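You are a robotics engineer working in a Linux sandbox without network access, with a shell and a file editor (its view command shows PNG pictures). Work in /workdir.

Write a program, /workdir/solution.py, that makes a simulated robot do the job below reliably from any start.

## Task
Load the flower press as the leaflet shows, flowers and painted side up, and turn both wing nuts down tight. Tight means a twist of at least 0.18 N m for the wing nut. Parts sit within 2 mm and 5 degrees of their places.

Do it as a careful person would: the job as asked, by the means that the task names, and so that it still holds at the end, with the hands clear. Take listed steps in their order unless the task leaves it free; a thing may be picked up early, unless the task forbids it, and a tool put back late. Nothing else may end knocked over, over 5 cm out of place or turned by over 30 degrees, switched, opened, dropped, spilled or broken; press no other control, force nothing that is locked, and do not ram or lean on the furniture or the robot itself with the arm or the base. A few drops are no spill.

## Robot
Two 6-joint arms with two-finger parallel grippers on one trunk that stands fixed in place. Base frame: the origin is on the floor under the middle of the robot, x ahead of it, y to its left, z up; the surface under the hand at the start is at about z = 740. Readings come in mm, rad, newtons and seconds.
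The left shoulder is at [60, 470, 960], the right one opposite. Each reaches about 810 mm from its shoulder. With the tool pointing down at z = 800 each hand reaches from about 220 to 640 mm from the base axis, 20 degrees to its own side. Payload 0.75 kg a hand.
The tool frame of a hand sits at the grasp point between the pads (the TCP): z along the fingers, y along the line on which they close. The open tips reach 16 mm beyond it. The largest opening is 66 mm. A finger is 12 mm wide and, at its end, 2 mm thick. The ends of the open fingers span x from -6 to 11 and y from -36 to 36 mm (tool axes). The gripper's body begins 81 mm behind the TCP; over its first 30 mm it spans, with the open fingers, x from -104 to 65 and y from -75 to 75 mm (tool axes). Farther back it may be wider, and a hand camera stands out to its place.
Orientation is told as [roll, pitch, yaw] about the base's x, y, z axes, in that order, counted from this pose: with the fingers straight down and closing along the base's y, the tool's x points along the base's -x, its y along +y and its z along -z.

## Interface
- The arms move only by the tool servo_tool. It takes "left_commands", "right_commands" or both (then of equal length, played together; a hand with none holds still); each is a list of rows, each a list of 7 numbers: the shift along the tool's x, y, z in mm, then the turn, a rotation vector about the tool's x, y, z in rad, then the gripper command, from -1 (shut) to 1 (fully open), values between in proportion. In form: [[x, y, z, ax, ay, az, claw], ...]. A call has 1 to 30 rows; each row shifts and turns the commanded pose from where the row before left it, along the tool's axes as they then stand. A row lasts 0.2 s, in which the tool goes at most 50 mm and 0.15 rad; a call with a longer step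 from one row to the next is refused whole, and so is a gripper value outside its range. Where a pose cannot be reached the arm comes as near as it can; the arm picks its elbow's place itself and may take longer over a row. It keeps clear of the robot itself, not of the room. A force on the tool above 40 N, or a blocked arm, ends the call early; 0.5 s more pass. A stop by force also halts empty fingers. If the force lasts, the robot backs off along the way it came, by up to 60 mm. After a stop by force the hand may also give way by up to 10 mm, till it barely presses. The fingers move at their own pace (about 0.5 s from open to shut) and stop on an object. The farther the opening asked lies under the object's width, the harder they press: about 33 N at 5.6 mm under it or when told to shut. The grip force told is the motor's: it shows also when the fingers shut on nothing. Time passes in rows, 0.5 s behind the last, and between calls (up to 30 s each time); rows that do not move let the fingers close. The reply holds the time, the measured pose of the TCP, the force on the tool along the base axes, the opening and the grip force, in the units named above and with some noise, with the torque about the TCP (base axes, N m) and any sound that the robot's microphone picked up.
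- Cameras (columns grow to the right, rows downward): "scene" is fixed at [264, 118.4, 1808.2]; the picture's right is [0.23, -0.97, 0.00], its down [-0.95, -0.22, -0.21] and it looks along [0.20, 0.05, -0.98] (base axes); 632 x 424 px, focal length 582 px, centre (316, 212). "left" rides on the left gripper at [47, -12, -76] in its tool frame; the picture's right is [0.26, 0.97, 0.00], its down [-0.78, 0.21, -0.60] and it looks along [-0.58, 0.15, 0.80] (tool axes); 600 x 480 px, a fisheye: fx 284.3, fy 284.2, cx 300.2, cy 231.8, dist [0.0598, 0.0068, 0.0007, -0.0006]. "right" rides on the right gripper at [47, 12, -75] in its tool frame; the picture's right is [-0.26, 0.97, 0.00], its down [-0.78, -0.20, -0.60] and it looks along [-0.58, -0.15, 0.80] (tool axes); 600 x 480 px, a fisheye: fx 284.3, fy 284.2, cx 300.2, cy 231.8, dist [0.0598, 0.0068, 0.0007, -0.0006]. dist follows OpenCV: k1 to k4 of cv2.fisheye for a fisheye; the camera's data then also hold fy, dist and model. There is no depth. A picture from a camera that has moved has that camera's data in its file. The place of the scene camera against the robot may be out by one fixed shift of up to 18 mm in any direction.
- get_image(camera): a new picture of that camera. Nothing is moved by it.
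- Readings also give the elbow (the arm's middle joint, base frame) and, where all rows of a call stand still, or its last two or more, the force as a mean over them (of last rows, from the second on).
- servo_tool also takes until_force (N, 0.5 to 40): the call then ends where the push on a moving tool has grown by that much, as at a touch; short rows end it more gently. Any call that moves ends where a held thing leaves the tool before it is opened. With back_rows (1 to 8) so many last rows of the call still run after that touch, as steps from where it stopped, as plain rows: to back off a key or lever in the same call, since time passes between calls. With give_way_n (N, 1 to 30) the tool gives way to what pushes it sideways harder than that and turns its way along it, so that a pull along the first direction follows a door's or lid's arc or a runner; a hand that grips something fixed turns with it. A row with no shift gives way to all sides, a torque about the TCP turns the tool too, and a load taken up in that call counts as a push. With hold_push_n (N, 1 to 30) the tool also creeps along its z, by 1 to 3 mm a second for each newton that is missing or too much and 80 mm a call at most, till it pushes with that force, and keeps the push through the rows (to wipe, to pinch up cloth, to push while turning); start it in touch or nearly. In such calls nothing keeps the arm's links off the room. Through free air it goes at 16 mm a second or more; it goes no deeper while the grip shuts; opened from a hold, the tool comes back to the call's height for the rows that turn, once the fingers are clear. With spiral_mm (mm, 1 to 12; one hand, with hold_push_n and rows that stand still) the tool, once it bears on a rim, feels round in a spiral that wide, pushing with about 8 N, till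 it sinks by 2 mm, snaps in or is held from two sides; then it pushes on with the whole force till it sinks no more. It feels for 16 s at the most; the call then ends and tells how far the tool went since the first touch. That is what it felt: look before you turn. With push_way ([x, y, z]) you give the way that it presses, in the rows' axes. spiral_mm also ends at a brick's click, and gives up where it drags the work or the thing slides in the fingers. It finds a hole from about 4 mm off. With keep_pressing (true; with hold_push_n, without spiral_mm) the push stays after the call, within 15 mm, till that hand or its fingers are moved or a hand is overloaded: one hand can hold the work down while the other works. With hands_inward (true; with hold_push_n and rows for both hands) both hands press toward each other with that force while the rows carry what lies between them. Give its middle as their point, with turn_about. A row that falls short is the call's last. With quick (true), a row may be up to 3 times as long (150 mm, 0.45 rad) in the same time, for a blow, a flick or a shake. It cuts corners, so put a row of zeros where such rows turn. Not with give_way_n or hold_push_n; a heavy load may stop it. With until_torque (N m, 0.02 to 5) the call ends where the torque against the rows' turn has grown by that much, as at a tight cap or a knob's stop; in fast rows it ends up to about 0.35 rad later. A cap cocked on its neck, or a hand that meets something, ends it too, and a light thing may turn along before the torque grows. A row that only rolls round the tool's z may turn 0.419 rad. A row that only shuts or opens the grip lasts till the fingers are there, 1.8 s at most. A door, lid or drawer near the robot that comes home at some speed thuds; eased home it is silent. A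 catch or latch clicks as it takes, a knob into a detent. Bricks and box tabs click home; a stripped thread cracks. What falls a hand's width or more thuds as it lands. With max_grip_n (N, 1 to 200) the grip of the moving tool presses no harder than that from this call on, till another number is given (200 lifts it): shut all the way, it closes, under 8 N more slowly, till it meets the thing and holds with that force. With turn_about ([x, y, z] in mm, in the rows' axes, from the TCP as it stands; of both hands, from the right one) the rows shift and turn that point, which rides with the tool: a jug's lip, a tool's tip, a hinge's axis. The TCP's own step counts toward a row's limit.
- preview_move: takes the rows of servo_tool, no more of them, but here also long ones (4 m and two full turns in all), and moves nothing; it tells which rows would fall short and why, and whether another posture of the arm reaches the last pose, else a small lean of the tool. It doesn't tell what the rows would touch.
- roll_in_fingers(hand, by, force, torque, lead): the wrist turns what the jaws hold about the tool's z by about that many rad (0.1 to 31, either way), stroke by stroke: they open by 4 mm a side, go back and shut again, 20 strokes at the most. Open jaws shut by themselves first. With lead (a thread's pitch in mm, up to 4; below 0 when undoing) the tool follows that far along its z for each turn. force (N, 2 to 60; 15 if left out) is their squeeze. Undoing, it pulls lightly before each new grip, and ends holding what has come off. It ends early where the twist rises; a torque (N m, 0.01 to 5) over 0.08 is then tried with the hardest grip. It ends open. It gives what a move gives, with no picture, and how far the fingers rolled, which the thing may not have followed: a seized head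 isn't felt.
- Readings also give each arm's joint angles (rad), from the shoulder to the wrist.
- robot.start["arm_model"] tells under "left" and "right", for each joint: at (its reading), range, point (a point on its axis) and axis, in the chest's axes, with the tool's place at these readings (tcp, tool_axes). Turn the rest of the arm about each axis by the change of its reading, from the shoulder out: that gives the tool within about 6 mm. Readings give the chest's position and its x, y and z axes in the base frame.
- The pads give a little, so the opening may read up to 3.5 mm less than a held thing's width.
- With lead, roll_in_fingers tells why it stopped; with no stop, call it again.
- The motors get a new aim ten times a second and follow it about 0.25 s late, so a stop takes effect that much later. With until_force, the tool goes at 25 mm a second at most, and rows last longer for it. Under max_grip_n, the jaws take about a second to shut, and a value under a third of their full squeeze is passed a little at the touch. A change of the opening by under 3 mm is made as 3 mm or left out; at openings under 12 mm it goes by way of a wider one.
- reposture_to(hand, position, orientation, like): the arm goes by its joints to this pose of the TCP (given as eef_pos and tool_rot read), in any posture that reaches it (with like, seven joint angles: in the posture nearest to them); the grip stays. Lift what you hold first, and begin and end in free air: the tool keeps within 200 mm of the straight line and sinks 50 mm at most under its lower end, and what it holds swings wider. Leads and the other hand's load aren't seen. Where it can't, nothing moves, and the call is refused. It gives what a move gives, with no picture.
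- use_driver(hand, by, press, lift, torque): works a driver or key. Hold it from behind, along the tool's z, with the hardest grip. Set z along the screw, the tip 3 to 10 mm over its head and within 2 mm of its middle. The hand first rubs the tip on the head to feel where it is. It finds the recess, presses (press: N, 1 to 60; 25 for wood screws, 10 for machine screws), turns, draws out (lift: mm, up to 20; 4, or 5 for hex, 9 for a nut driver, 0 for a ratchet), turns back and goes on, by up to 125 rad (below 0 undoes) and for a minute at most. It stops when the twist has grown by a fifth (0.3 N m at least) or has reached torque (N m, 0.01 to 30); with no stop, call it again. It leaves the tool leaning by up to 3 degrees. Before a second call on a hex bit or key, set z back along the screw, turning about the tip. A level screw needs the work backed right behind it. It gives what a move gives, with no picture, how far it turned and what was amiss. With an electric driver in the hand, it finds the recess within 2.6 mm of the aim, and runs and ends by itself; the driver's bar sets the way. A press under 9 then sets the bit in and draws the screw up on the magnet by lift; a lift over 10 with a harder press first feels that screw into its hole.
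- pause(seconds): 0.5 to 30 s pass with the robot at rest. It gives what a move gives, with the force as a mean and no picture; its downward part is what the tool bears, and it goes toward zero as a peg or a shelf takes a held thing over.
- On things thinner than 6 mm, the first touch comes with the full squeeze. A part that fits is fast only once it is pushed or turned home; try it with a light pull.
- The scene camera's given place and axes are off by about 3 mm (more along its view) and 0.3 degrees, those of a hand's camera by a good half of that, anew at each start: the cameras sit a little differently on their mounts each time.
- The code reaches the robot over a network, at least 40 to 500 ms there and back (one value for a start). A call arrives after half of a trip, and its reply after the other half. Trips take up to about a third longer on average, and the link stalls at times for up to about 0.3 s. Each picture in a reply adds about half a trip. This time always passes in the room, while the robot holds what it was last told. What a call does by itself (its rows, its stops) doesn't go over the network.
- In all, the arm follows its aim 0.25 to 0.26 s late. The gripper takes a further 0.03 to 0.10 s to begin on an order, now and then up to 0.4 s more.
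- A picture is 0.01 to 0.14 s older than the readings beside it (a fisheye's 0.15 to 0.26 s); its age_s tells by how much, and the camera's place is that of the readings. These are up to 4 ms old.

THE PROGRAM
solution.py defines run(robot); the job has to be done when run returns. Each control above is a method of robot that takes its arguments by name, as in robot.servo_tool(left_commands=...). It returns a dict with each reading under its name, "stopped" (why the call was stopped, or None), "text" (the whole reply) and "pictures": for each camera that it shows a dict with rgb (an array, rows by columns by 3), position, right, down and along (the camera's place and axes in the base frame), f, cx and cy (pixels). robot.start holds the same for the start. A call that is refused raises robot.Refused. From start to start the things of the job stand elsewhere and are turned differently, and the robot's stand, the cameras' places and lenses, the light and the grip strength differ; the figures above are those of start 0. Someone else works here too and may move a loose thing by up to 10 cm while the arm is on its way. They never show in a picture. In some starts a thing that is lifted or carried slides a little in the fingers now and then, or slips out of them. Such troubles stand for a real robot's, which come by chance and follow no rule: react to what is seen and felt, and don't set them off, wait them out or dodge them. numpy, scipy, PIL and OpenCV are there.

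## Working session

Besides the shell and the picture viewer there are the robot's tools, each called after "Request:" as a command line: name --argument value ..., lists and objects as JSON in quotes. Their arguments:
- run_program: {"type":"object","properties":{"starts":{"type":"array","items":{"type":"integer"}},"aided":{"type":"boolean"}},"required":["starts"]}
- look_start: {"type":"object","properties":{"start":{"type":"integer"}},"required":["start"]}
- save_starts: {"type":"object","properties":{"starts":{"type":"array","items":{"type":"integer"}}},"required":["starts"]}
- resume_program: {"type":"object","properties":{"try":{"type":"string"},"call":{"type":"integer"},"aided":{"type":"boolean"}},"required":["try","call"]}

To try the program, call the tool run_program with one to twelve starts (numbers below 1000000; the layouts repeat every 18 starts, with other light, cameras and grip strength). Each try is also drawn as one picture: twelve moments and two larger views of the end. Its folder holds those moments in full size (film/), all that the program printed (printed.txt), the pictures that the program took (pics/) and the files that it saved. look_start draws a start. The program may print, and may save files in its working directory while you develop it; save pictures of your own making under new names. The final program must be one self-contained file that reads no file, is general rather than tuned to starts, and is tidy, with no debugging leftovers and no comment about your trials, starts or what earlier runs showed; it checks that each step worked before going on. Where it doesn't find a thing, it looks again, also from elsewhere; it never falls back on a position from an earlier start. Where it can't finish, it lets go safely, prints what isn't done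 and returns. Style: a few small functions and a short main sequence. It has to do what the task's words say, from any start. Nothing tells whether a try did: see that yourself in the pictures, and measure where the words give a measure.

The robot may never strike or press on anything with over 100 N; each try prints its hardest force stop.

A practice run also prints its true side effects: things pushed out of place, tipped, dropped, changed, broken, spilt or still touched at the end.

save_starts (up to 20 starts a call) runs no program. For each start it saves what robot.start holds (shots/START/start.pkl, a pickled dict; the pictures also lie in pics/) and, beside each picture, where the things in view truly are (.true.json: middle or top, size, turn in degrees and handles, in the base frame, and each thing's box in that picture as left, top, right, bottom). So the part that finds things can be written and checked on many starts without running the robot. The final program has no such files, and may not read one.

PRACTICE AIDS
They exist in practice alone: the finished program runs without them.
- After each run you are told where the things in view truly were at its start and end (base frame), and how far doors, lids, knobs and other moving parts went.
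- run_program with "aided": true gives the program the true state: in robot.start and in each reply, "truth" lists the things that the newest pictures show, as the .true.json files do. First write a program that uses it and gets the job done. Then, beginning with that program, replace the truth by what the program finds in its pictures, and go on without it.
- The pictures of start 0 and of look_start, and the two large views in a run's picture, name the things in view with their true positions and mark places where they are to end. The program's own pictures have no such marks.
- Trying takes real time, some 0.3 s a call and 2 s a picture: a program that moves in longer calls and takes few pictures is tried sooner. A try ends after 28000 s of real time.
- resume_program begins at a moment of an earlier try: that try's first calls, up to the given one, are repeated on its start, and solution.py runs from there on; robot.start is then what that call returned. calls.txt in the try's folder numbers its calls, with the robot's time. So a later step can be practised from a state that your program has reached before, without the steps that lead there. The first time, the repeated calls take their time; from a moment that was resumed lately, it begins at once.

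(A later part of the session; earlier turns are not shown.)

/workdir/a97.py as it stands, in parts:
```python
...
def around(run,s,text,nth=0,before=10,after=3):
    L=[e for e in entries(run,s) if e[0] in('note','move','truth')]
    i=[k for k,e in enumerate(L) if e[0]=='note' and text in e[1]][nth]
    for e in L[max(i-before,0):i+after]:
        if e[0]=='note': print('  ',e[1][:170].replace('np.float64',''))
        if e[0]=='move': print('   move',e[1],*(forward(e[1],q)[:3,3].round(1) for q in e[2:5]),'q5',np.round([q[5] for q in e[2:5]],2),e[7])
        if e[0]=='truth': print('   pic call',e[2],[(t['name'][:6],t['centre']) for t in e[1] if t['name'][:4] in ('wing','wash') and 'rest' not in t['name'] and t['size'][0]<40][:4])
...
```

View /workdir/runs/036_start197/film.png

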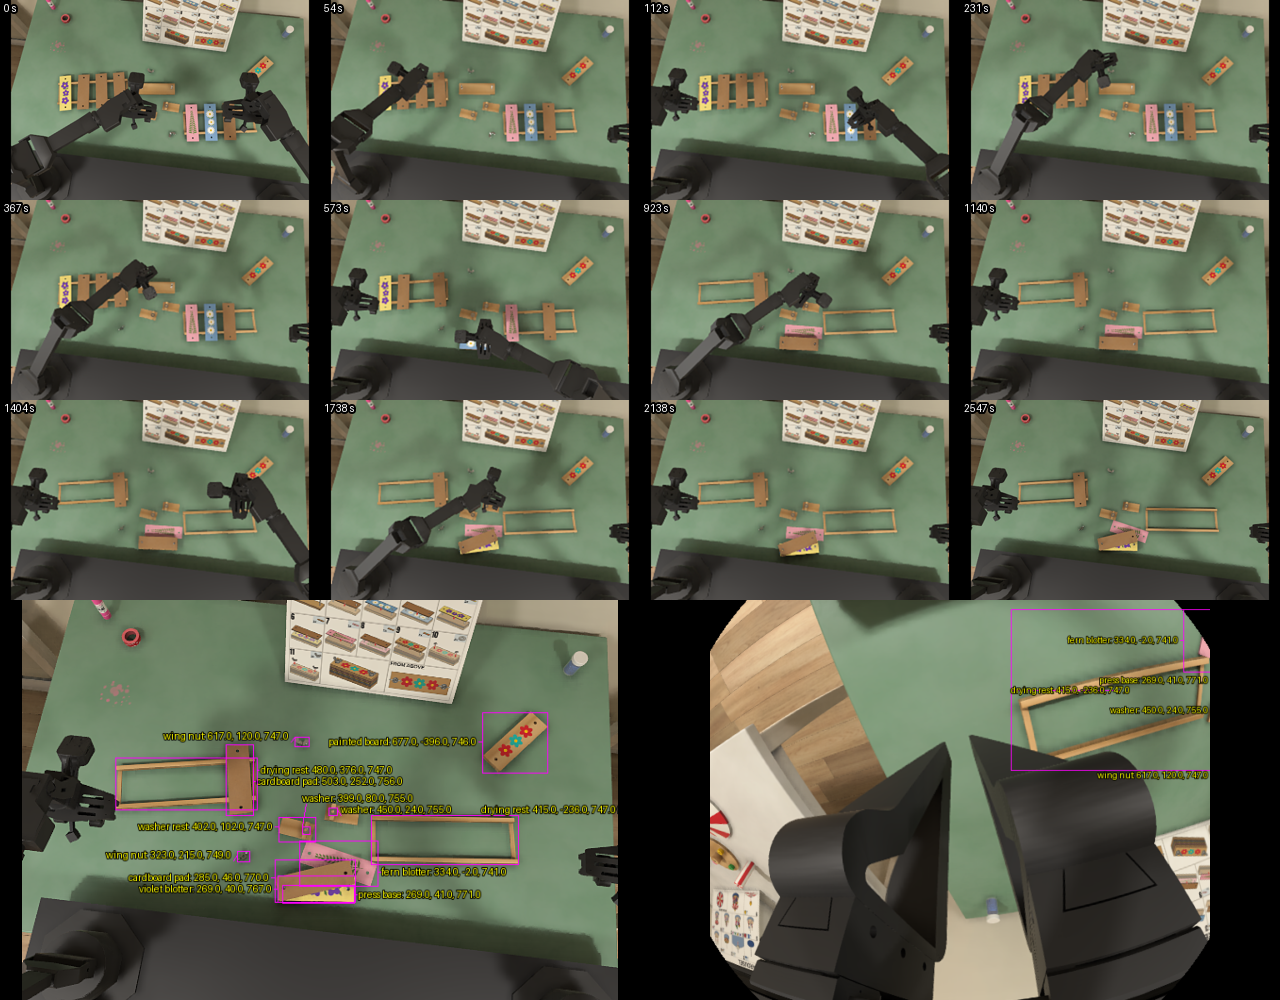

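```bash
cd /workdir && f(){ sed -n "/^DROP/,\$p" runs/036_start$1/notes.txt | grep -v "^small.*\[\] None" | grep -vE "^(press|lined|truth|   started|FOOT|at grasp|bolts|in hand)" | sed 's/np.float64//g; s/array//g' | cut -c1-${2:-170}; }; echo == 195; f 195; echo == 187; f 187
```

```text
== 195
DROP washer [271.61 -18.13 840.15]
TROUBLE dropped on purpose
nut [4.2 0.6 0. ] -2.82 0.26
seated [-5.73 -1.22 -0.05] 0.25 0.29 0.33
nut [-5.  -4.3  6.1] -3.13 0.32
seated [-6.2   0.05  0.1 ] 0.25 0.21 0.23
small [396.68  77.9  750.  ] [0.86, 0.73, 0.63] ('washer', ([395.89,  76.88, 755.84]), (1.0))
small [332.55 348.39 750.  ] [0.66, 0.38, 0.27] ('nut', ([332.32, 348.13, 740.  ]), (1.0))
small [428.37 179.83 750.  ] [0.65, 0.29, 0.25] ('nut', ([427.52, 179.14, 740.  ]), (1.0))
small [253.23 -25.79 801.  ] [0.79, 0.76, 0.73] ('washer', ([271.72, -18.13, 792.78]), (1.0))
groups {} [('base', 0.82, 254.0, 34.0, 754.0), ('washer', 0.86, 396.0, 77.0, 756.0), ('nut', 0.66, 332.0, 348.0, 740.0), ('nut', 0.65, 428.0, 179.0, 740.0), ('washer', 0.
STEP add_washer -70 t 1156.5 call 542
plan ('right', 'washer', ([272., -18., 793.]), 0.0, (-3.9), ([253., -36., 798.]))
refit washer [ 0.01  0.45 -0.12  1.23  5.28 -0.05] 0.78
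refit washer [ 0.04 -0.12 -0.14 -0.03  4.7   0.12] 0.81
SUNK washer [5.53] 0.015 [0.3, 0.0, -0.3]
seated [ 0.43 -0.7  -0.41] 0.83 1.0 0.03
STEP add_washer 70 t 1207.5 call 574
plan ('left', 'washer', ([396.,  77., 756.]), 0.0, (2.3), ([257., 103., 798.]))
refit washer [-0.84 -0.83 -0.08  2.3  -5.14 -0.  ] 0.84
refit washer [-0.14  0.05 -0.03  1.71 -0.3   0.2 ] 0.81
SUNK washer [5.3] 0.015 [2.9, -5.3, 0.4]
seated [ 0.65 -1.27 -0.15] 0.83 1.0 0.04
STEP start_nut -70 t 1262.5 call 603
plan ('left', 'nut', ([332., 348., 740.]), 0, (0.0), ([253., -36., 802.]))
plan ('left', 'nut', ([332., 348., 740.]), 0, (0.0), ([253., -36., 802.]))
refit nut [ 0.73  0.25 -0.04  0.35 -4.54  7.82] 0.7
refit nut [-0.05 -0.06 -0.07 -2.8  -0.96 -3.08] 0.67
DROP nut [304.16  20.81 837.45]
TROUBLE dropped on purpose
nut [ 4.5  0.9 -0.1] -2.86 0.26
seated [ 0.43 -1.12 -0.73] 0.83 1.0 0.08
nut [ 1.5 -3.2 -0.2] 2.71 0.28
seated [ 1.23 -1.26  0.27] 0.83 1.0 0.05
small [427.54 179.15 750.  ] [0.65] ('nut', ([427.62, 179.21, 740.05]), (1.0))
small [304.15  19.5  750.  ] [0.63] ('nut', ([303.67,  19.19, 740.08]), (1.0))
groups {} [('base', 0.83, 254.0, 34.0, 754.0), ('nut', 0.65, 428.0, 179.0, 740.0), ('nut', 0.63, 304.0, 19.0, 740.0)]
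STEP start_nut -70 t 1491.2 call 702
plan ('left', 'nut', ([428., 179., 740.]), 0, (0.4), ([253., -36., 802.]))
plan ('left', 'nut', ([428., 179., 740.]), 0, (0.4), ([253., -36., 802.]))
refit nut [ 0.28 -0.26  0.02  0.17 -6.72 15.83] 0.61
refit nut [ 0.31  0.22 -0.    0.63 -0.8  -2.3 ] 0.65
seated [ 0.43 -0.58 -0.13] 0.83 1.0 0.04
SUNK nut [1.35] 0.015 [-3.3, 8.7, 0.2]
nut [ 1.3 -0.3  3.2] 2.58 0.84
STEP start_nut 70 t 1547.2 call 730
plan ('left', 'nut', ([304.,  19., 740.]), 0, (17.8), ([256., 104., 802.]))
plan ('left', 'nut', ([304.,  19., 740.]), 0, (17.8), ([256., 104., 802.]))
refit nut [ 0.34 -0.04  0.03 -2.97  0.31  7.95] 0.71
refit nut [ 0.16 -0.21  0.1  -3.    5.75 -9.1 ] 0.67
stopped left stopped in row 5 (left hand): the force on the tool passed its limit at 59 N (the readings are from after the stop); the commanded pose is now the measured o
TROUBLE the hand was stopped on its way to the nut
small [304.08  19.61 750.  ] [0.0] None
small [327.08  24.65 750.  ] [0.15] None
small [257.21 -20.43 750.  ] [0.0] None
groups {'base': 1, 'nut': 1} []
small [304.08  19.61 750.  ] [0.0] None
small [327.08  24.65 750.  ] [0.21] None
groups {'base': 1, 'nut': 1} []
small [304.08  19.61 750.  ] [0.0] None
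small [325.24  24.26 750.  ] [0.0] None
groups {'base': 1, 'nut': 1} []
TROUBLE found no way to take the base
small [325.02 -21.89 750.  ] [0.0, 0.0] None
groups {'base': 1, 'nut': 1} []
small [325.02 -21.89 750.  ] [0.0, 0.0] None
small [293.77 -38.2  750.  ] [0.0] None
groups {'base': 1, 'nut': 1} []
small [325.02 -21.89 750.  ] [0.0, 0.0, 0.0] None
small [318.28 -57.33 750.  ] [0.0, 0.0] None
groups {'base': 1, 'nut': 1} []
TROUBLE found no way to take the base
small [326.09  25.53 750.  ] [0.65] ('nut', ([324.64,  18.13, 740.14]), (1.0))
groups {'base': 1} [('nut', 0.65, 325.0, 18.0, 740.0)]
groups {'base': 1} [('nut', 0.65, 325.0, 18.0, 740.0)]
groups {'base': 1} [('nut', 0.65, 325.0, 18.0, 740.0)]
TROUBLE found no way to take the base
END 3512.2 ['start a wing nut', 'turn a wing nut down', 'turn a wing nut down', 'tighten a wing nut', 'tighten a wing nut']
== 187
DROP washer [308.27 -48.92 845.16]
TROUBLE dropped on purpose
nut [5.  2.2 3.2] 2.88 0.21
seated [-6.04 -1.1  -0.14] 0.25 0.25 0.33
nut [-4.8 -3.2  6. ] 2.95 0.26
seated [-0.54 -8.41 -0.1 ] 0.33 0.17 0.3
small [589.64 168.73 750.  ] [0.75, 0.49, 0.42] ('washer', ([589.65, 167.57, 755.67]), (1.0))
small [ 385.98 -134.31  750.  ] [0.63, 0.31, 0.26] ('nut', ([ 385.9 , -134.31,  739.95]), (1.0))
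small [ 267.31 -180.26  750.  ] [0.66, 0.24, 0.23] ('nut', ([ 267.27, -180.41,  740.01]), (1.0))
groups {'washer': 1} [('base', 0.89, 272.0, 0.0, 754.0), ('washer', 0.75, 590.0, 168.0, 756.0), ('nut', 0.63, 386.0, -134.0, 740.0), ('nut', 0.66, 267.0, -180.0, 740.0)]
nut [5.2 2.4 3.1] 2.87 0.22
seated [-5.66  0.51  0.28] 0.27 0.29 0.32
nut [-4.9 -2.2  6. ] 3.05 0.27
seated [ 7.95 -0.31 -0.08] 0.25 0.12 0.29
groups {'washer': 1} [('washer', 0.75, 590.0, 168.0, 756.0), ('nut', 0.63, 386.0, -134.0, 740.0), ('nut', 0.66, 267.0, -180.0, 740.0), ('base', 0.89, 272.0, 0.0, 754.0)]
nut [ 5.2 -0.7  0. ] 3.01 0.26
seated [-6.16 -1.3  -0.56] 0.29 0.25 0.33
nut [-5.  -3.2  6. ] 2.95 0.28
seated [-8.55 -0.47  0.24] 0.29 0.21 0.28
groups {'washer': 1} [('washer', 0.75, 590.0, 168.0, 756.0), ('nut', 0.63, 386.0, -134.0, 740.0), ('nut', 0.66, 267.0, -180.0, 740.0), ('base', 0.92, 272.0, 0.0, 754.0)]
plan ('right', 'base', ([272.,   0., 754.]), 0.0, (0.4), ([357.,  30., 754.]))
refit base [ 0.01  0.26 -0.09 -0.55 -4.96 -0.73] 0.92
refit base [ 0.19  0.13  0.24  3.09 -0.25 -0.06] 0.87
nut [-3.9 -4.1  6.2] -2.01 0.23
seated [-5.12  5.04  0.31] 0.25 0.25 0.35
nut [-5.8  0.9  6.3] 3.11 0.31
seated [8.69 5.19 0.04] 0.25 0.0 0.35
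small [589.65 167.57 750.  ] [0.75, 0.5, 0.42] ('washer', ([589.39, 167.23, 755.64]), (1.0))
small [ 385.88 -134.29  750.  ] [0.63, 0.28, 0.27] ('nut', ([ 384.97, -134.86,  739.95]), (1.0))
small [ 267.22 -180.38  750.  ] [0.67, 0.3, 0.29] ('nut', ([ 267.2 , -180.52,  739.95]), (1.0))
groups {'washer': 1} [('base', 0.9, 357.0, 30.0, 754.0), ('washer', 0.75, 589.0, 167.0, 756.0), ('nut', 0.63, 385.0, -135.0, 740.0), ('nut', 0.67, 267.0, -181.0, 740.0)]
nut [-1.9 -4.9  6.2] -1.8 0.26
seated [-5.4   4.22  0.15] 0.25 0.25 0.35
nut [-5.8  0.2  6.2] 3.01 0.31
seated [-2.2  -4.75 -0.28] 0.21 0.25 0.3
groups {'washer': 1} [('washer', 0.75, 589.0, 167.0, 756.0), ('nut', 0.63, 385.0, -135.0, 740.0), ('nut', 0.67, 267.0, -181.0, 740.0), ('base', 0.91, 357.0, 30.0, 754.0)]
nut [-3.8 -3.8  2.8] -2.03 0.24
seated [-5.54  4.23  0.13] 0.25 0.25 0.34
nut [-6.3 -0.   6.3] 3.02 0.3
seated [-4.17 -2.77 -0.19] 0.27 0.33 0.29
groups {'washer': 1} [('washer', 0.75, 589.0, 167.0, 756.0), ('nut', 0.63, 385.0, -135.0, 740.0), ('nut', 0.67, 267.0, -181.0, 740.0), ('base', 0.92, 357.0, 30.0, 754.0)]
STEP add_washer -70 t 3268.8 call 1376
plan ('left', 'washer', ([589., 167., 756.]), 0.4444444444444444, (4.1), ([384., -34., 798.]))
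refit washer [-1.07 -1.53 -0.1   1.01 -5.46  0.01] 0.84
refit washer [-0.48 -0.17  0.14  0.53  6.    0.22] 0.72
SUNK washer [7.52] 0.015 [0.7, -1.5, 0.1]
seated [-0.64  0.51 -0.4 ] 0.83 1.0 0.13
STEP add_washer 70 t 3341.3 call 1415
plan None
TROUBLE found no way to take a washer
nut [ 1.8 -2.9 -0.3] -1.94 0.22
seated [-0.6   0.16 -0.54] 0.83 1.0 0.1
nut [-6.5 -3.   6.3] -2.85 0.32
seated [ 6.67 -3.97  0.  ] 0.27 0.12 0.31
small [ 384.95 -134.83  750.  ] [0.63, 0.29, 0.23] ('nut', ([ 385.81, -134.08,  739.99]), (1.0))
small [ 267.17 -180.48  750.  ] [0.67, 0.28, 0.26] ('nut', ([ 267.4 , -180.67,  739.89]), (1.0))
groups {'washer': 1} [('base', 0.84, 356.0, 31.0, 754.0), ('nut', 0.63, 386.0, -134.0, 740.0), ('nut', 0.67, 267.0, -181.0, 740.0)]
nut [-6.7 -2.8  3.1] 1.98 0.22
seated [-0.66  0.09 -0.71] 0.83 1.0 0.12
nut [-6.4 -3.   6.3] -2.86 0.33
seated [9.06 2.1  0.22] 0.23 0.17 0.32
small [406.34 -53.81 750.  ] [0.12, 0.1, 0.0] None
groups {'washer': 1} [('nut', 0.63, 386.0, -134.0, 740.0), ('nut', 0.67, 267.0, -181.0, 740.0), ('base', 0.87, 356.0, 31.0, 754.0)]
nut [-0.9 -3.1 -0.2] -1.7 0.23
seated [-0.62 -0.08 -0.6 ] 0.83 1.0 0.1
nut [-6.2 -3.   6.3] -2.87 0.34
seated [7.27 6.24 0.08] 0.25 0.04 0.36
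small [386.81 -57.21 750.  ] [0.11, 0.07, 0.0] None
groups {'washer': 1} [('nut', 0.63, 386.0, -134.0, 740.0), ('nut', 0.67, 267.0, -181.0, 740.0), ('base', 0.89, 356.0, 31.0, 754.0)]
plan ('right', 'base', ([356.,  31., 754.]), 0.0, (0.2), ([277.,   0., 754.]))
refit base [ 1.15  0.51 -0.16 -4.07 -5.65 -2.6 ] 0.84
refit base [-0.85 -0.2  -0.06  0.27 -0.22  0.48] 0.74
END 4242.9 ['put on a washer', 'start a wing nut', 'start a wing nut', 'turn a wing nut down', 'turn a wing nut down', 'tighten a wing nut', 'tighten a wing nut']
```

View /workdir/runs/036_start195/film.png

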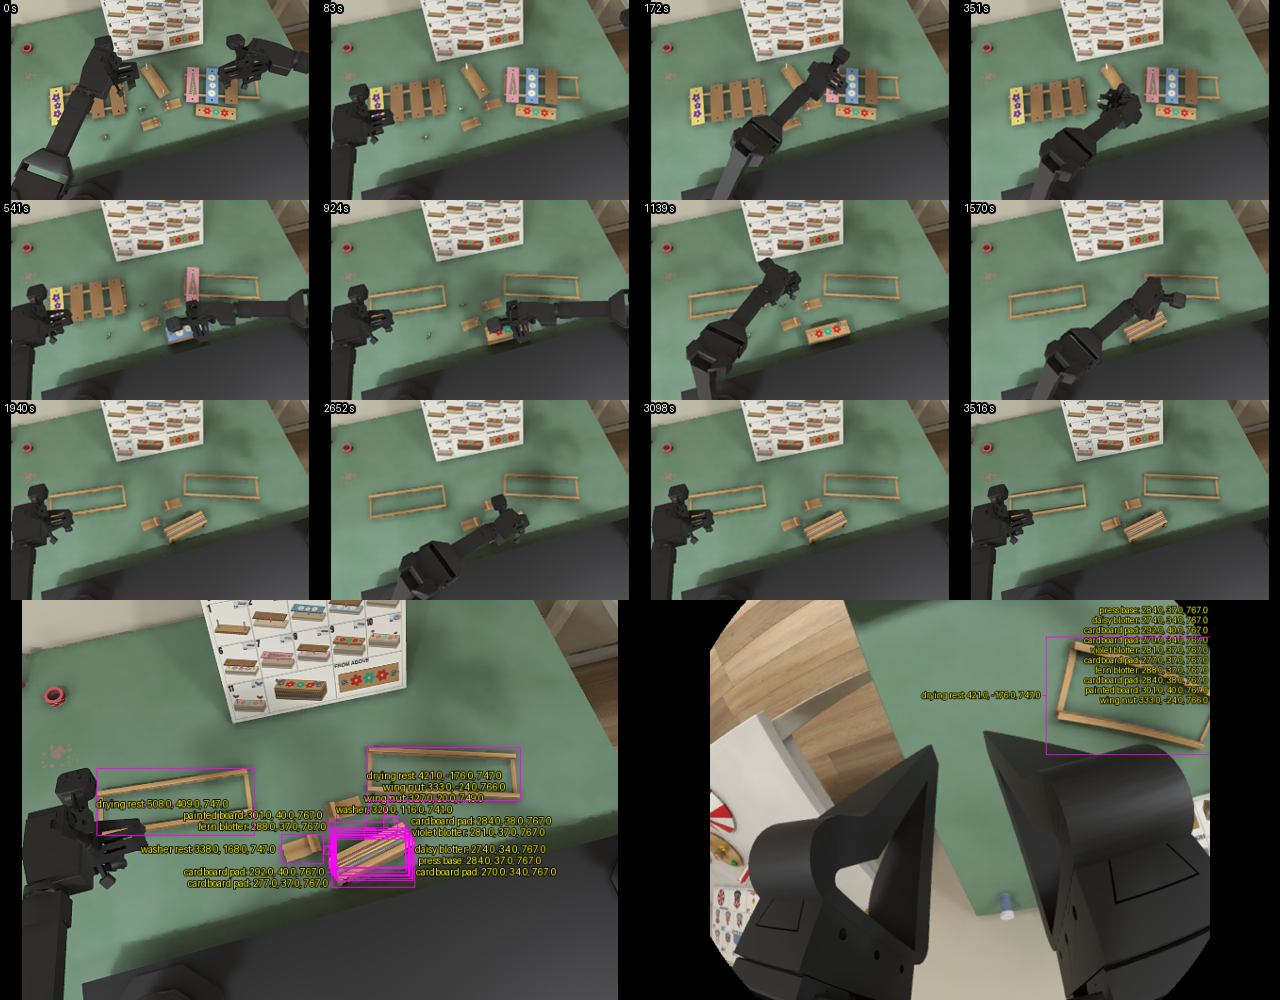

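```bash
cd /workdir && f(){ sed -n "/^DROP/,\$p" runs/036_start$1/notes.txt | grep -v "^small.*\[\] None" | grep -vE "^(press|lined|truth|   started|FOOT|bolts|in hand|nut|seated|refit base|refit nut)" | sed 's/np.float64//g; s/array//g; s/\.0,/,/g; s/  */ /g' | cut -c1-${2:-150}; }; for s in 183 185 193; do echo == $s; f $s; done
```

```text
== 183
DROP washer [292.82 -52.59 839.71]
TROUBLE dropped on purpose
small [405.66 -22.4 750. ] [0.84, 0.71, 0.59] ('washer', ([405.91, -22.64, 755.78]), (1.0))
small [ 341.77 -166.68 750. ] [0.71, 0.45, 0.17] ('nut', ([ 341.83, -166.35, 739.99]), (1.0))
small [401.11 181.36 750. ] [0.64, 0.25] ('nut', ([401.22, 181.21, 739.92]), (1.0))
groups {'washer': 1} [('base', 0.91, 254, -10, 754.0), ('washer', 0.84, 406, -23, 756.0), ('nut', 0.71, 342, -166, 740.0), ('nut', 0.64, 401, 181, 740
small [ 260.41 -105.03 750. ] [0.0] None
groups {'washer': 1} [('washer', 0.84, 406, -23, 756.0), ('nut', 0.71, 342, -166, 740.0), ('nut', 0.64, 401, 181, 740.0), ('base', 0.91, 255, -11, 754
groups {'washer': 1} [('washer', 0.84, 406, -23, 756.0), ('nut', 0.71, 342, -166, 740.0), ('nut', 0.64, 401, 181, 740.0), ('base', 0.91, 255, -11, 754
STEP add_washer -70 t 2098.8 call 930
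plan ('right', 'washer', ([406., -23., 756.]), 0, (3.5), ([255., -81., 798.]))
refit washer [-0.18 -0.04 -0.09 -1.14 -4.26 -0.01] 0.87
refit washer [ 0.25 -0.21 -0.13 0.78 -4.25 0.19] 0.85
at grasp [-0.76 0.31 0.51 0.07 -0.65 -0.19]
SUNK washer [5.92] 0.015 [1.8, 3.8, -0.9]
STEP add_washer 70 t 2148.7 call 960
plan None
TROUBLE found no way to take a washer
small [ 341.81 -166.28 750. ] [0.67] ('nut', ([ 341.93, -166.55, 739.96]), (1.0))
small [401.21 181.27 750. ] [0.67, 0.27] ('nut', ([401.19, 181.29, 739.92]), (1.0))
small [706.94 571.16 750. ] [0.23] None
groups {'washer': 1} [('base', 0.9, 255, -10, 754.0), ('nut', 0.67, 342, -167, 740.0), ('nut', 0.67, 401, 181, 740.0)]
small [ 259.78 -107.81 750. ] [0, 0, 0.0] None
groups {'washer': 1} [('nut', 0.67, 342, -167, 740.0), ('nut', 0.67, 401, 181, 740.0), ('base', 0.9, 254, -13, 754.0)]
groups {'washer': 1} [('nut', 0.67, 342, -167, 740.0), ('nut', 0.67, 401, 181, 740.0), ('base', 0.9, 254, -13, 754.0)]
plan ('right', 'base', ([254., -13., 754.]), 0, (0.3), ([269., 75., 754.]))
at grasp [ 0.63 0.35 0.41 -1.24 4.26 -0.59]
small [ 341.95 -166.49 750. ] [0.7, 0.24] ('nut', ([ 342.08, -166.66, 740.03]), (1.0))
small [401.19 181.32 750. ] [0.7, 0.38] ('nut', ([401.38, 180.83, 740. ]), (1.0))
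small [295.21 -45.18 750. ] [0.86, 0.82, 0.79] ('washer', ([294.1 , -51.91, 741.73]), (1.0))
groups {} [('base', 0.83, 268, 75, 754.0), ('nut', 0.7, 342, -167, 740.0), ('nut', 0.7, 401, 181, 740.0), ('washer', 0.86, 294, -52, 742.0)]
STEP add_washer 70 t 3275.4 call 1417
plan ('left', 'washer', ([294., -52., 742.]), 0, (1.4), ([268., 145., 798.]))
refit washer [-2. 0.13 0.03 -0.76 0.56 -0. ] 0.88
refit washer [-0.11 -0.18 0.13 -1.54 0.72 0.01] 0.69
at grasp [ 0.16 1.02 -0.87 -5.81 3.82 -0.34]
SUNK washer [0.32] 0.015 [-4.6, 6.9, 1.8]
SUNK washer [2.66] 0.026 [-0.1, 0.5, 4.4]
SUNK washer [4.75] 0.036 [-0.8, 0.4, 5.3]
STEP start_nut -70 t 3344.8 call 1453
plan ('right', 'nut', ([ 342., -167., 740.]), 0, (0.0), ([269., 4., 802.]))
plan ('right', 'nut', ([ 342., -167., 740.]), 0, (0.0), ([269., 4., 802.]))
at grasp [-0.07 -0.63 -0.11 -0.67 2.91 4.98]
SUNK nut [0.06] 0.015 [-4.2, -9.8, 2.7]
SUNK nut [0.6] 0.026 [-4.7, -12.3, 3.6]
SUNK nut [1.61] 0.036 [-2.7, -7.4, 8.9]
STEP start_nut 70 t 3417.7 call 1486
plan ('left', 'nut', ([401., 181., 740.]), 0, (0.0), ([283., 145., 802.]))
plan ('left', 'nut', ([401., 181., 740.]), 0, (0.0), ([283., 145., 802.]))
at grasp [-0.42 0.36 0.56 0.19 -0.38 -3.78]
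DROP nut [354.5 161.81 828.82]
TROUBLE dropped on purpose
END 3454.4 ['start a wing nut', 'turn a wing nut down', 'turn a wing nut down', 'tighten a wing nut', 'tighten a wing nut']
== 185
DROP washer [325.74 -14.44 841.93]
TROUBLE dropped on purpose
small [ 279.4 -182.03 750. ] [0.62, 0.32] ('nut', ([ 279.72, -182.58, 739.97]), (1.0))
small [342.35 198.44 750. ] [0.72] ('nut', ([343.33, 197.93, 739.99]), (1.0))
small [387.58 -67.43 750. ] [0.87, 0.64, 0.51] ('washer', ([388.61, -68.61, 755.86]), (1.0))
small [329.26 -18.41 750. ] [0.87, 0.84, 0.8] ('washer', ([325.47, -14.71, 741.77]), (1.0))
groups {} [('base', 0.92, 272, 6, 754.0), ('nut', 0.62, 280, -183, 740.0), ('nut', 0.72, 343, 198, 740.0), ('washer', 0.87, 389, -69, 756.0), ('washer
STEP add_washer -70 t 2730.1 call 1239
plan ('right', 'washer', ([325., -15., 742.]), 0, (1.4), ([275., -64., 798.]))
refit washer [-0.28 -0.04 -0.02 -0.67 2.67 -0. ] 0.88
refit washer [ 0.24 -0.1 0.01 -1.23 1.92 0.05] 0.68
at grasp [-0.44 0.8 0.5 -2.15 -0.43 -0.47]
stopped right stopped in row 3 (right hand): the held thing left the tool; the commanded pose is now the measured one []
TROUBLE the washer did not come up
small [ 279.71 -182.55 750. ] [0.68, 0.36, 0.31] ('nut', ([ 279.51, -181.95, 739.97]), (1.0))
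small [343.36 197.96 750. ] [0.6, 0.27, 0.27] ('nut', ([341.75, 198.41, 740.03]), (1.0))
small [388.61 -68.61 750. ] [0.86, 0.69, 0.62] ('washer', ([387.49, -67.9 , 755.74]), (1.0))
small [325.43 -14.85 750. ] [0.84, 0.78, 0.77] ('washer', ([324.68, -13.32, 741.73]), (1.0))
groups {} [('base', 0.91, 272, 7, 754.0), ('nut', 0.68, 280, -182, 740.0), ('nut', 0.6, 342, 198, 740.0), ('washer', 0.86, 387, -68, 756.0), ('washer'
plan ('right', 'base', ([272., 7., 754.]), 0, (0.3), ([277., -30., 754.]))
at grasp [-0.21 -0.5 0.15 -2.3 -1.27 -1.33]
small [ 279.51 -181.98 750. ] [0.73, 0.32, 0.27] ('nut', ([ 279.95, -182.11, 739.96]), (1.0))
small [341.72 198.39 750. ] [0.66, 0.38, 0.26] ('nut', ([342.56, 198.65, 739.92]), (1.0))
small [387.49 -67.9 750. ] [0.87, 0.71, 0.6] ('washer', ([387.44, -67.27, 755.65]), (1.0))
small [324.68 -13.32 750. ] [0.6, 0.58, 0.58] ('washer', ([324.43, -14. , 741.85]), (1.0))
groups {} [('base', 0.83, 277, -29, 754.0), ('nut', 0.73, 280, -182, 740.0), ('nut', 0.66, 343, 199, 740.0), ('washer', 0.87, 387, -67, 756.0), ('wash
STEP add_washer -70 t 3164.8 call 1417
plan ('right', 'washer', ([324., -14., 742.]), 0, (1.4), ([277., -99., 798.]))
refit washer [ 1.46 -0.32 0.01 0.4 0.64 0. ] 0.75
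refit washer [ 1. 1.07 -0. 1.43 3.41 -0.01] 0.47
at grasp [ 0.11 0.55 1.14 -0.42 1.08 1.44]
SUNK washer [5.04] 0.015 [0.5, 1.1, -2.9]
STEP add_washer 70 t 3212.3 call 1448
plan ('right', 'washer', ([387., -67., 756.]), 0, (3.1), ([277., 40., 798.]))
refit washer [-0.99 1.25 -0.09 0.22 -3.24 -0. ] 0.87
refit washer [-0.03 -0.28 -0.06 0.69 -1.22 0.04] 0.79
at grasp [-0.38 -0.43 -0.64 1.54 0.09 0.04]
SUNK washer [8.18] 0.015 [4.5, 11.9, 2.4]
STEP start_nut -70 t 3250.3 call 1472
plan ('right', 'nut', ([ 280., -182., 740.]), 0, (0.0), ([ 276., -102., 802.]))
plan ('right', 'nut', ([ 280., -182., 740.]), 0, (0.0), ([ 276., -102., 802.]))
at grasp [-0.28 -0.62 -0.26 2.08 0.47 2.52]
SUNK nut [2.2] 0.015 [-1, 0.1, 4.3]
STEP start_nut 70 t 3309.2 call 1502
plan ('left', 'nut', ([343., 199., 740.]), 0, (0.0), ([276., 38., 802.]))
plan ('left', 'nut', ([343., 199., 740.]), 0, (0.0), ([276., 38., 802.]))
at grasp [-0.66 -0.43 0.72 1.15 -2.08 -4.58]
DROP nut [312.28 101.12 832.46]
TROUBLE dropped on purpose
END 3344.4 ['start a wing nut', 'turn a wing nut down', 'turn a wing nut down', 'tighten a wing nut', 'tighten a wing nut']
== 193
DROP washer [353.45 62.89 840.46]
TROUBLE dropped on purpose
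small [ 386.84 -135.45 750. ] [0.6, 0.27] ('nut', ([ 385.73, -133.5 , 739.89]), (1.0))
small [ 280.89 -180.44 750. ] [0.6, 0.29] ('nut', ([ 281.08, -179.2 , 739.9 ]), (1.0))
small [353.18 57.3 750. ] [0.85, 0.78, 0.72] ('washer', ([351.77, 63.2 , 741.67]), (1.0))
groups {} [('base', 0.87, 279, 4, 754.0), ('nut', 0.6, 386, -134, 740.0), ('nut', 0.6, 281, -179, 740.0), ('washer', 0.85, 352, 63, 742.0)]
STEP add_washer 70 t 1248.1 call 603
plan ('left', 'washer', ([352., 63., 742.]), 0, (1.3), ([279., 74., 798.]))
refit washer [-0.11 -1.26 0.02 -0.27 -0.1 -0. ] 0.88
refit washer [ 3.72 4.04 -0. 0.01 -0. 0. ] 0.01
TROUBLE the washer is not where it was
small [ 385.75 -133.42 750. ] [0.66, 0.34, 0.34] ('nut', ([ 385.73, -132.88, 739.9 ]), (1.0))
small [ 281.07 -179.14 750. ] [0.66, 0.34, 0.29] ('nut', ([ 280.93, -178.79, 739.86]), (1.0))
small [ 257.07 -105.27 750. ] [0.34, 0.0] None
small [343.12 138.73 750. ] [0.86, 0.82, 0.72] ('washer', ([342.7 , 136.35, 741.71]), (1.0))
groups {} [('base', 0.87, 279, 5, 754.0), ('nut', 0.66, 386, -133, 740.0), ('nut', 0.66, 281, -179, 740.0), ('washer', 0.86, 343, 136, 742.0)]
STEP add_washer 70 t 1489.0 call 707
plan ('left', 'washer', ([343., 136., 742.]), 0, (1.4), ([279., 75., 798.]))
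refit washer [ 0.06 0.08 -0.05 1.43 0.51 0. ] 0.88
refit washer [-0.15 0.02 0.08 2.92 -4.93 -0.31] 0.79
at grasp [-0.06 -1.05 1.05 3.07 -1.14 -0.19]
SUNK washer [3.64] 0.015 [-0.3, -1, 0.9]
STEP start_nut -70 t 1531.8 call 732
plan ('right', 'nut', ([ 386., -133., 740.]), 0, (0.0), ([279., -64., 802.]))
plan ('right', 'nut', ([ 386., -133., 740.]), 0, (0.0), ([279., -64., 802.]))
at grasp [ 0.14 0.35 -0.28 -2.89 1.63 -2.32]
DROP nut [292.15 -69.8 827.07]
TROUBLE dropped on purpose
small [ 280.95 -178.84 750. ] [0.6] ('nut', ([ 280.98, -179.34, 739.91]), (1.0))
groups {'nut': 1} [('base', 0.74, 278, 4, 754.0), ('nut', 0.6, 281, -179, 740.0)]
small [290.77 -95.91 750. ] [0.08, 0, 0.0] None
groups {'nut': 1} [('nut', 0.6, 281, -179, 740.0), ('base', 0.74, 278, 5, 754.0)]
small [277.91 -55.82 801. ] [0.34] None
small [279.21 -96.43 750. ] [0, 0, 0.0] None
groups {'nut': 1} [('nut', 0.6, 281, -179, 740.0), ('base', 0.77, 278, 4, 754.0)]
plan ('left', 'base', ([278., 4., 754.]), 0, (0.1), ([313., 0., 754.]))
at grasp [-0.13 0.38 -0.79 -0.38 -3.03 -5.97]
small [ 280.98 -179.25 750. ] [0.62] ('nut', ([ 281.17, -179.33, 739.91]), (1.0))
small [312.38 -61.66 801. ] [0.2] None
groups {'nut': 1} [('base', 0.66, 312, -2, 754.0), ('nut', 0.62, 281, -179, 740.0)]
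small [312.12 -61.68 801. ] [0.3] None
small [312.36 58.32 801. ] [0.2] None
small [ 329.15 -105.08 750. ] [0, 0, 0.0] None
groups {'nut': 1} [('nut', 0.62, 281, -179, 740.0), ('base', 0.71, 312, -2, 754.0)]
small [312.5 58.43 801. ] [0.2] None
small [ 317.06 -106.54 750. ] [0, 0.0] None
groups {'nut': 1} [('nut', 0.62, 281, -179, 740.0), ('base', 0.76, 312, -2, 754.0)]
STEP start_nut -70 t 3051.3 call 1357
plan ('right', 'nut', ([ 281., -179., 740.]), 0, (0.1), ([312., -72., 802.]))
plan ('right', 'nut', ([ 281., -179., 740.]), 0, (0.2), ([312., -72., 802.]))
at grasp [-0.11 0.61 0.38 -2.46 0.5 -2.73]
SUNK nut [1.83] 0.015 [1.7, 1.5, 1.7]
STEP start_nut 70 t 3123.0 call 1391
plan None
plan None
TROUBLE found no way to take a wing nut
small [364.41 -93.44 750. ] [0.64, 0.31] ('nut', ([ 358.97, -101.81, 749.51]), (-0.49))
groups {} [('base', 0.62, 312, -1, 754.0), ('nut', 0.64, 359, -102, 750.0)]
STEP start_nut 70 t 3302.8 call 1461
plan None
plan ('right', 'nut', ([ 359., -102., 750.]), 0, (1.6), ([ 406., -150., 747.]))
at grasp [-0. 0.09 1.31 -1.59 1. -2.4 ]
set down [ 0.46 -0.52 0.54 2.37 -1.44 0.43]
small [ 414.5 -150. 750. ] [0.61, 0.43, 0.34] ('nut', ([ 406.02, -153.34, 746.69]), (0.0))
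plan ('right', 'nut', ([ 406., -153., 747.]), 0, (2.3), ([ 415., -150., 741.]))
at grasp [-0.8 0.42 -0.38 -4.04 -3.37 1.39]
stopped right stopped in row 1 (right hand): the held thing left the tool; the commanded pose is now the measured one []
TROUBLE the nut did not come up
END 3392.2 ['start a wing nut', 'turn a wing nut down', 'turn a wing nut down', 'tighten a wing nut', 'tighten a wing nut']
```

```bash
cd /workdir && f(){ sed -n "/^DROP/,\$p" runs/036_start$1/notes.txt | grep -v "^small.*\[\] None" | grep -vE "^(press|lined|truth|   started|FOOT|bolts|in hand|nut|seated|refit|groups)" | sed 's/np.float64//g; s/array//g; s/\.0,/,/g; s/  */ /g' | cut -c1-${2:-130}; }; for s in 180 181 189; do echo == $s; f $s; done; echo; cat runs/036_*/notes.txt | grep "SUNK washer" | awk '{printf "%s/%s ", $3,$4}'
```

```text
== 180
DROP washer [306.68 -13.58 841.93]
TROUBLE dropped on purpose
small [440.52 196.82 750. ] [0.8, 0.68, 0.59] ('washer', ([440.25, 196.68, 755.68]), (1.0))
small [280.09 194.41 750. ] [0.66, 0.36, 0.26] ('nut', ([279.31, 195.64, 739.97]), (1.0))
small [ 372.21 -105.68 750. ] [0.66] ('nut', ([ 372. , -105.26, 739.92]), (1.0))
small [308.24 -17.13 750. ] [0.52, 0.49, 0.45] ('washer', ([306.16, -13.53, 743.95]), (0.97))
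STEP add_washer -70 t 1187.5 call 555
plan ('left', 'washer', ([440., 197., 756.]), 0.4444444444444444, (3.6), ([259., -67., 798.]))
at grasp [-0.18 -0.02 0.09 -2.37 1.36 -3.36]
SUNK washer [5.85] 0.015 [-0.3, 0.4, 1.0]
STEP add_washer 70 t 1238.8 call 581
plan ('right', 'washer', ([306., -14., 744.]), 3.4444444444444446, (6.8), ([259., 73., 798.]))
at grasp [-0.08 0.29 0.6 -3.45 -1.41 2.31]
width 0.0
TROUBLE the fingers missed the washer
small [279.32 195.69 750. ] [0.68, 0.31, 0.28] ('nut', ([279.15, 195.47, 739.93]), (1.0))
small [ 372. -105.22 750. ] [0.67, 0.23] ('nut', ([ 372.26, -104.97, 740.01]), (1.0))
small [305.96 -13.53 750. ] [0.77, 0.76, 0.74] ('washer', ([302.71, 0.1 , 742.06]), (1.0))
STEP add_washer 70 t 1424.8 call 663
plan ('left', 'washer', ([303., 0., 742.]), 3, (4.2), ([257., 73., 798.]))
at grasp [-0.01 -0.5 0.53 2.02 -2.25 -4.71]
SUNK washer [7.2] 0.015 [4.1, -6.3, -0.7]
STEP start_nut -70 t 1482.2 call 694
plan ('right', 'nut', ([ 372., -105., 740.]), 0, (0.0), ([252., -65., 802.]))
plan ('right', 'nut', ([ 372., -105., 740.]), 0, (0.0), ([252., -65., 802.]))
at grasp [ 0.36 0.11 -0.54 -1.13 0.21 -0.7 ]
SUNK nut [2.26] 0.015 [1, -0.1, -0.3]
STEP start_nut 70 t 1552.4 call 726
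plan ('left', 'nut', ([279., 195., 740.]), 0, (0.0), ([259., 74., 802.]))
plan ('left', 'nut', ([279., 195., 740.]), 0, (0.0), ([259., 74., 802.]))
at grasp [-0.1 0.05 0.01 1.31 2.51 -1.38]
DROP nut [264.47 92.98 829.13]
TROUBLE dropped on purpose
small [241.71 117.74 750. ] [0.7] ('nut', ([277.28, 135.34, 740.2 ]), (1.0))
STEP start_nut 70 t 1735.4 call 807
plan ('left', 'nut', ([277., 135., 740.]), 0, (0.2), ([258., 74., 802.]))
plan ('left', 'nut', ([277., 135., 740.]), 0, (0.3), ([258., 74., 802.]))
at grasp [-0.01 0.59 -0.59 -2.81 2.38 -1.55]
SUNK nut [1.97] 0.015 [1.7, -2.2, 2.3]
END 1817.9 ['turn a wing nut down', 'turn a wing nut down', 'tighten a wing nut', 'tighten a wing nut']
== 181
DROP washer [291.75 61.28 841.5 ]
TROUBLE dropped on purpose
small [ 280.74 -182.11 750. ] [0.69] ('nut', ([ 280.85, -182.81, 739.96]), (1.0))
small [280.44 179.85 750. ] [0.7, 0.32, 0.27] ('nut', ([281.52, 179.24, 739.94]), (1.0))
small [274.61 66.44 801. ] [0.85, 0.83, 0.81] ('washer', ([291.47, 61.89, 792.74]), (1.0))
STEP add_washer 70 t 1439.2 call 639
plan ('left', 'washer', ([291., 62., 793.]), 0, (-3.5), ([275., 76., 798.]))
at grasp [-0.42 -0.31 0.45 0.02 -2.96 1.66]
SUNK washer [5.87] 0.015 [-1.5, 4.4, -1.4]
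STEP start_nut -70 t 1479.9 call 664
plan ('right', 'nut', ([ 281., -183., 740.]), 0, (0.0), ([274., -62., 802.]))
plan ('right', 'nut', ([ 281., -183., 740.]), 0, (0.0), ([274., -62., 802.]))
at grasp [ 0.46 0.14 -0.07 -1.19 -1.13 -1.8 ]
SUNK nut [2.2] 0.015 [3.1, 5.2, 1.9]
STEP start_nut 70 t 1551.9 call 696
plan ('left', 'nut', ([282., 179., 740.]), 0, (0.0), ([273., 78., 802.]))
plan ('left', 'nut', ([282., 179., 740.]), 0, (0.0), ([273., 78., 802.]))
at grasp [ 0.31 -1.03 -0.37 2.26 -1.09 3.58]
DROP nut [279.04 111.1 829.66]
TROUBLE dropped on purpose
small [251.01 121.79 750. ] [0.61, 0.61] ('nut', ([279.66, 110.52, 740.17]), (1.0))
STEP start_nut 70 t 1735.3 call 775
plan ('left', 'nut', ([280., 111., 740.]), 0, (20.7), ([273., 77., 802.]))
plan ('left', 'nut', ([280., 111., 740.]), 0, (20.6), ([273., 77., 802.]))
stopped left stopped in row 6 (left hand): the force on the tool passed its limit at 48 N (the readings are from after the stop); 
TROUBLE the hand was stopped on its way to the nut
small [279.28 110.69 750. ] [0.66, 0.11, 0.0] ('nut', ([279.8 , 109.84, 740.14]), (1.0))
plan ('left', 'base', ([272., 7., 754.]), 0, (0.2), ([273., -30., 754.]))
at grasp [-0.08 0.34 0.48 -0.1 -1.96 0.11]
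small [279.75 109.83 750. ] [0.65] ('nut', ([279.64, 110.12, 740.12]), (1.0))
STEP start_nut 70 t 2003.1 call 896
plan ('left', 'nut', ([280., 110., 740.]), 0, (0.3), ([275., 41., 802.]))
plan ('left', 'nut', ([280., 110., 740.]), 0, (0.7), ([275., 41., 802.]))
at grasp [-0.31 -0.28 0.46 -0.1 -2.09 3.31]
SUNK nut [2.01] 0.015 [-5.7, 11.7, 1.5]
END 2085.1 ['turn a wing nut down', 'turn a wing nut down', 'tighten a wing nut', 'tighten a wing nut']
== 189
DROP washer [ 290.11 -108.68 843.97]
TROUBLE dropped on purpose
small [589.1 -55.93 750. ] [0.65, 0.45, 0.41] ('nut', ([597.06, -55.16, 746.81]), (0.0))
small [350.05 34.52 750. ] [0.85, 0.61, 0.48] ('washer', ([348.74, 35.88, 755.85]), (1.0))
small [383.73 181.17 750. ] [0.71, 0.33, 0.2] ('nut', ([383.53, 181.5 , 740.05]), (1.0))
small [ 264.71 -134.96 801. ] [0.85, 0.84, 0.79] ('washer', ([ 288.19, -109.59, 796.53]), (1.0))
STEP add_washer -70 t 1141.0 call 531
plan ('right', 'washer', ([ 288., -110., 797.]), 0, (-4.4), ([ 264., -145., 798.]))
at grasp [-1.55 -0.74 0.66 4.44 -5.35 0.98]
width 0.0
TROUBLE the fingers missed the washer
small [588.63 -56.27 750. ] [0.63, 0.46, 0.44] ('nut', ([597.07, -55.04, 746.96]), (-0.0))
small [348.74 35.88 750. ] [0.85, 0.68, 0.58] ('washer', ([349.98, 37.07, 755.88]), (1.0))
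small [383.56 181.53 750. ] [0.62, 0.38, 0.23] ('nut', ([383.71, 182.43, 739.98]), (1.0))
plan ('left', 'base', ([271., -73., 754.]), 0, (0.2), ([269., 15., 754.]))
at grasp [ 1.02 -0.18 -0.58 1.87 1.86 0.95]
small [588.66 -56.28 750. ] [0.64, 0.43, 0.37] ('nut', ([596.69, -55.09, 746.77]), (0.0))
small [349.98 37.07 750. ] [0.85, 0.69, 0.6] ('washer', ([349.83, 37.51, 755.91]), (1.0))
small [383.67 182.39 750. ] [0.67, 0.43, 0.25] ('nut', ([383.54, 182.23, 739.95]), (1.0))
small [296.57 -83.22 750. ] [0.86, 0.74, 0.74] ('washer', ([293.34, -88.74, 741.9 ]), (1.0))
STEP add_washer -70 t 2180.0 call 967
plan ('left', 'washer', ([350., 38., 756.]), 0, (3.0), ([268., -55., 798.]))
at grasp [ 0.95 0.55 -0.13 0.52 -2.95 -1.46]
SUNK washer [7.7] 0.015 [4.6, -12.2, 0.8]
STEP add_washer 70 t 2232.7 call 995
plan ('right', 'washer', ([293., -89., 742.]), 2.4444444444444446, (3.8), ([269., 85., 798.]))
at grasp [-0.34 -0.4 0.34 1.34 -1.44 -1.18]
SUNK washer [6.2] 0.015 [8.1, 18, -0.7]
STEP start_nut -70 t 2294.0 call 1029
plan ('right', 'nut', ([597., -55., 747.]), 0, (1.5), ([ 415., -195., 740.]))
at grasp [-0.18 0.56 0.35 -1.43 -2.13 2.22]
set down [-1.06 -0.46 -0.9 -2.07 2.6 -1.1 ]
small [ 415. -195. 750.] [0.57] ('nut', ([ 413.53, -194.84, 739.96]), (1.0))
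plan ('right', 'nut', ([ 414., -195., 740.]), 0, (0.0), ([268., -55., 802.]))
plan ('right', 'nut', ([ 414., -195., 740.]), 0, (0.0), ([268., -55., 802.]))
at grasp [-0.22 0.28 -0.51 -3.05 -0.66 2.53]
DROP nut [295.46 -73.69 826.95]
TROUBLE dropped on purpose
small [383.5 182.21 750. ] [0.73] ('nut', ([383.54, 181.86, 740.03]), (1.0))
small [ 350.99 -162.3 750. ] [0.66, 0.35] ('nut', ([ 344.08, -156.52, 749.85]), (-0.49))
STEP start_nut -70 t 2592.5 call 1158
plan ('right', 'nut', ([ 344., -157., 750.]), 0, (7.0), ([ 415., -195., 744.]))
at grasp [-1.55 0.76 -0.51 -5.31 0.32 -2.55]
set down [-0.99 0.31 0.04 -3.5 0.86 -2.92]
small [ 411.86 -191.86 750. ] [0.6] ('nut', ([ 418.38, -198.63, 739.97]), (1.0))
plan ('right', 'nut', ([ 418., -199., 740.]), 0, (0.1), ([267., -57., 802.]))
plan ('right', 'nut', ([ 418., -199., 740.]), 0, (0.2), ([267., -57., 802.]))
at grasp [ 0.17 -0.23 0.22 1.78 -2.3 0.76]
SUNK nut [2.06] 0.015 [3.2, 3.5, 3.4]
STEP start_nut 70 t 2722.1 call 1221
plan ('left', 'nut', ([384., 182., 740.]), 0, (0.0), ([284., 85., 802.]))
plan ('left', 'nut', ([384., 182., 740.]), 0, (0.0), ([284., 85., 802.]))
at grasp [ 0.09 -0.04 0.96 -1.21 0.54 -3.83]
SUNK nut [-3.06] 0.015 [-2.9, 7.2, 4.2]
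SUNK nut [-2.9] 0.026 [-3.4, 6.4, 9.2]
SUNK nut [7.13] 0.036 [1.5, -1.8, 7.2]
END 2801.6 ['turn a wing nut down', 'turn a wing nut down', 'tighten a wing nut', 'tighten a wing nut']

[5.85]/0.015 [7.2]/0.015 [5.5]/0.015 [5.87]/0.015 [5.92]/0.015 [0.32]/0.015 [2.66]/0.026 [4.75]/0.036 [5.04]/0.015 [8.18]/0.015 [7.52]/0.015 [7.7]/0.015 [6.2]/0.015 [2.42]/0.015 [6.75]/0.026 [3.64]/0.015 [5.53]/0.015 [5.3]/0.015 
```

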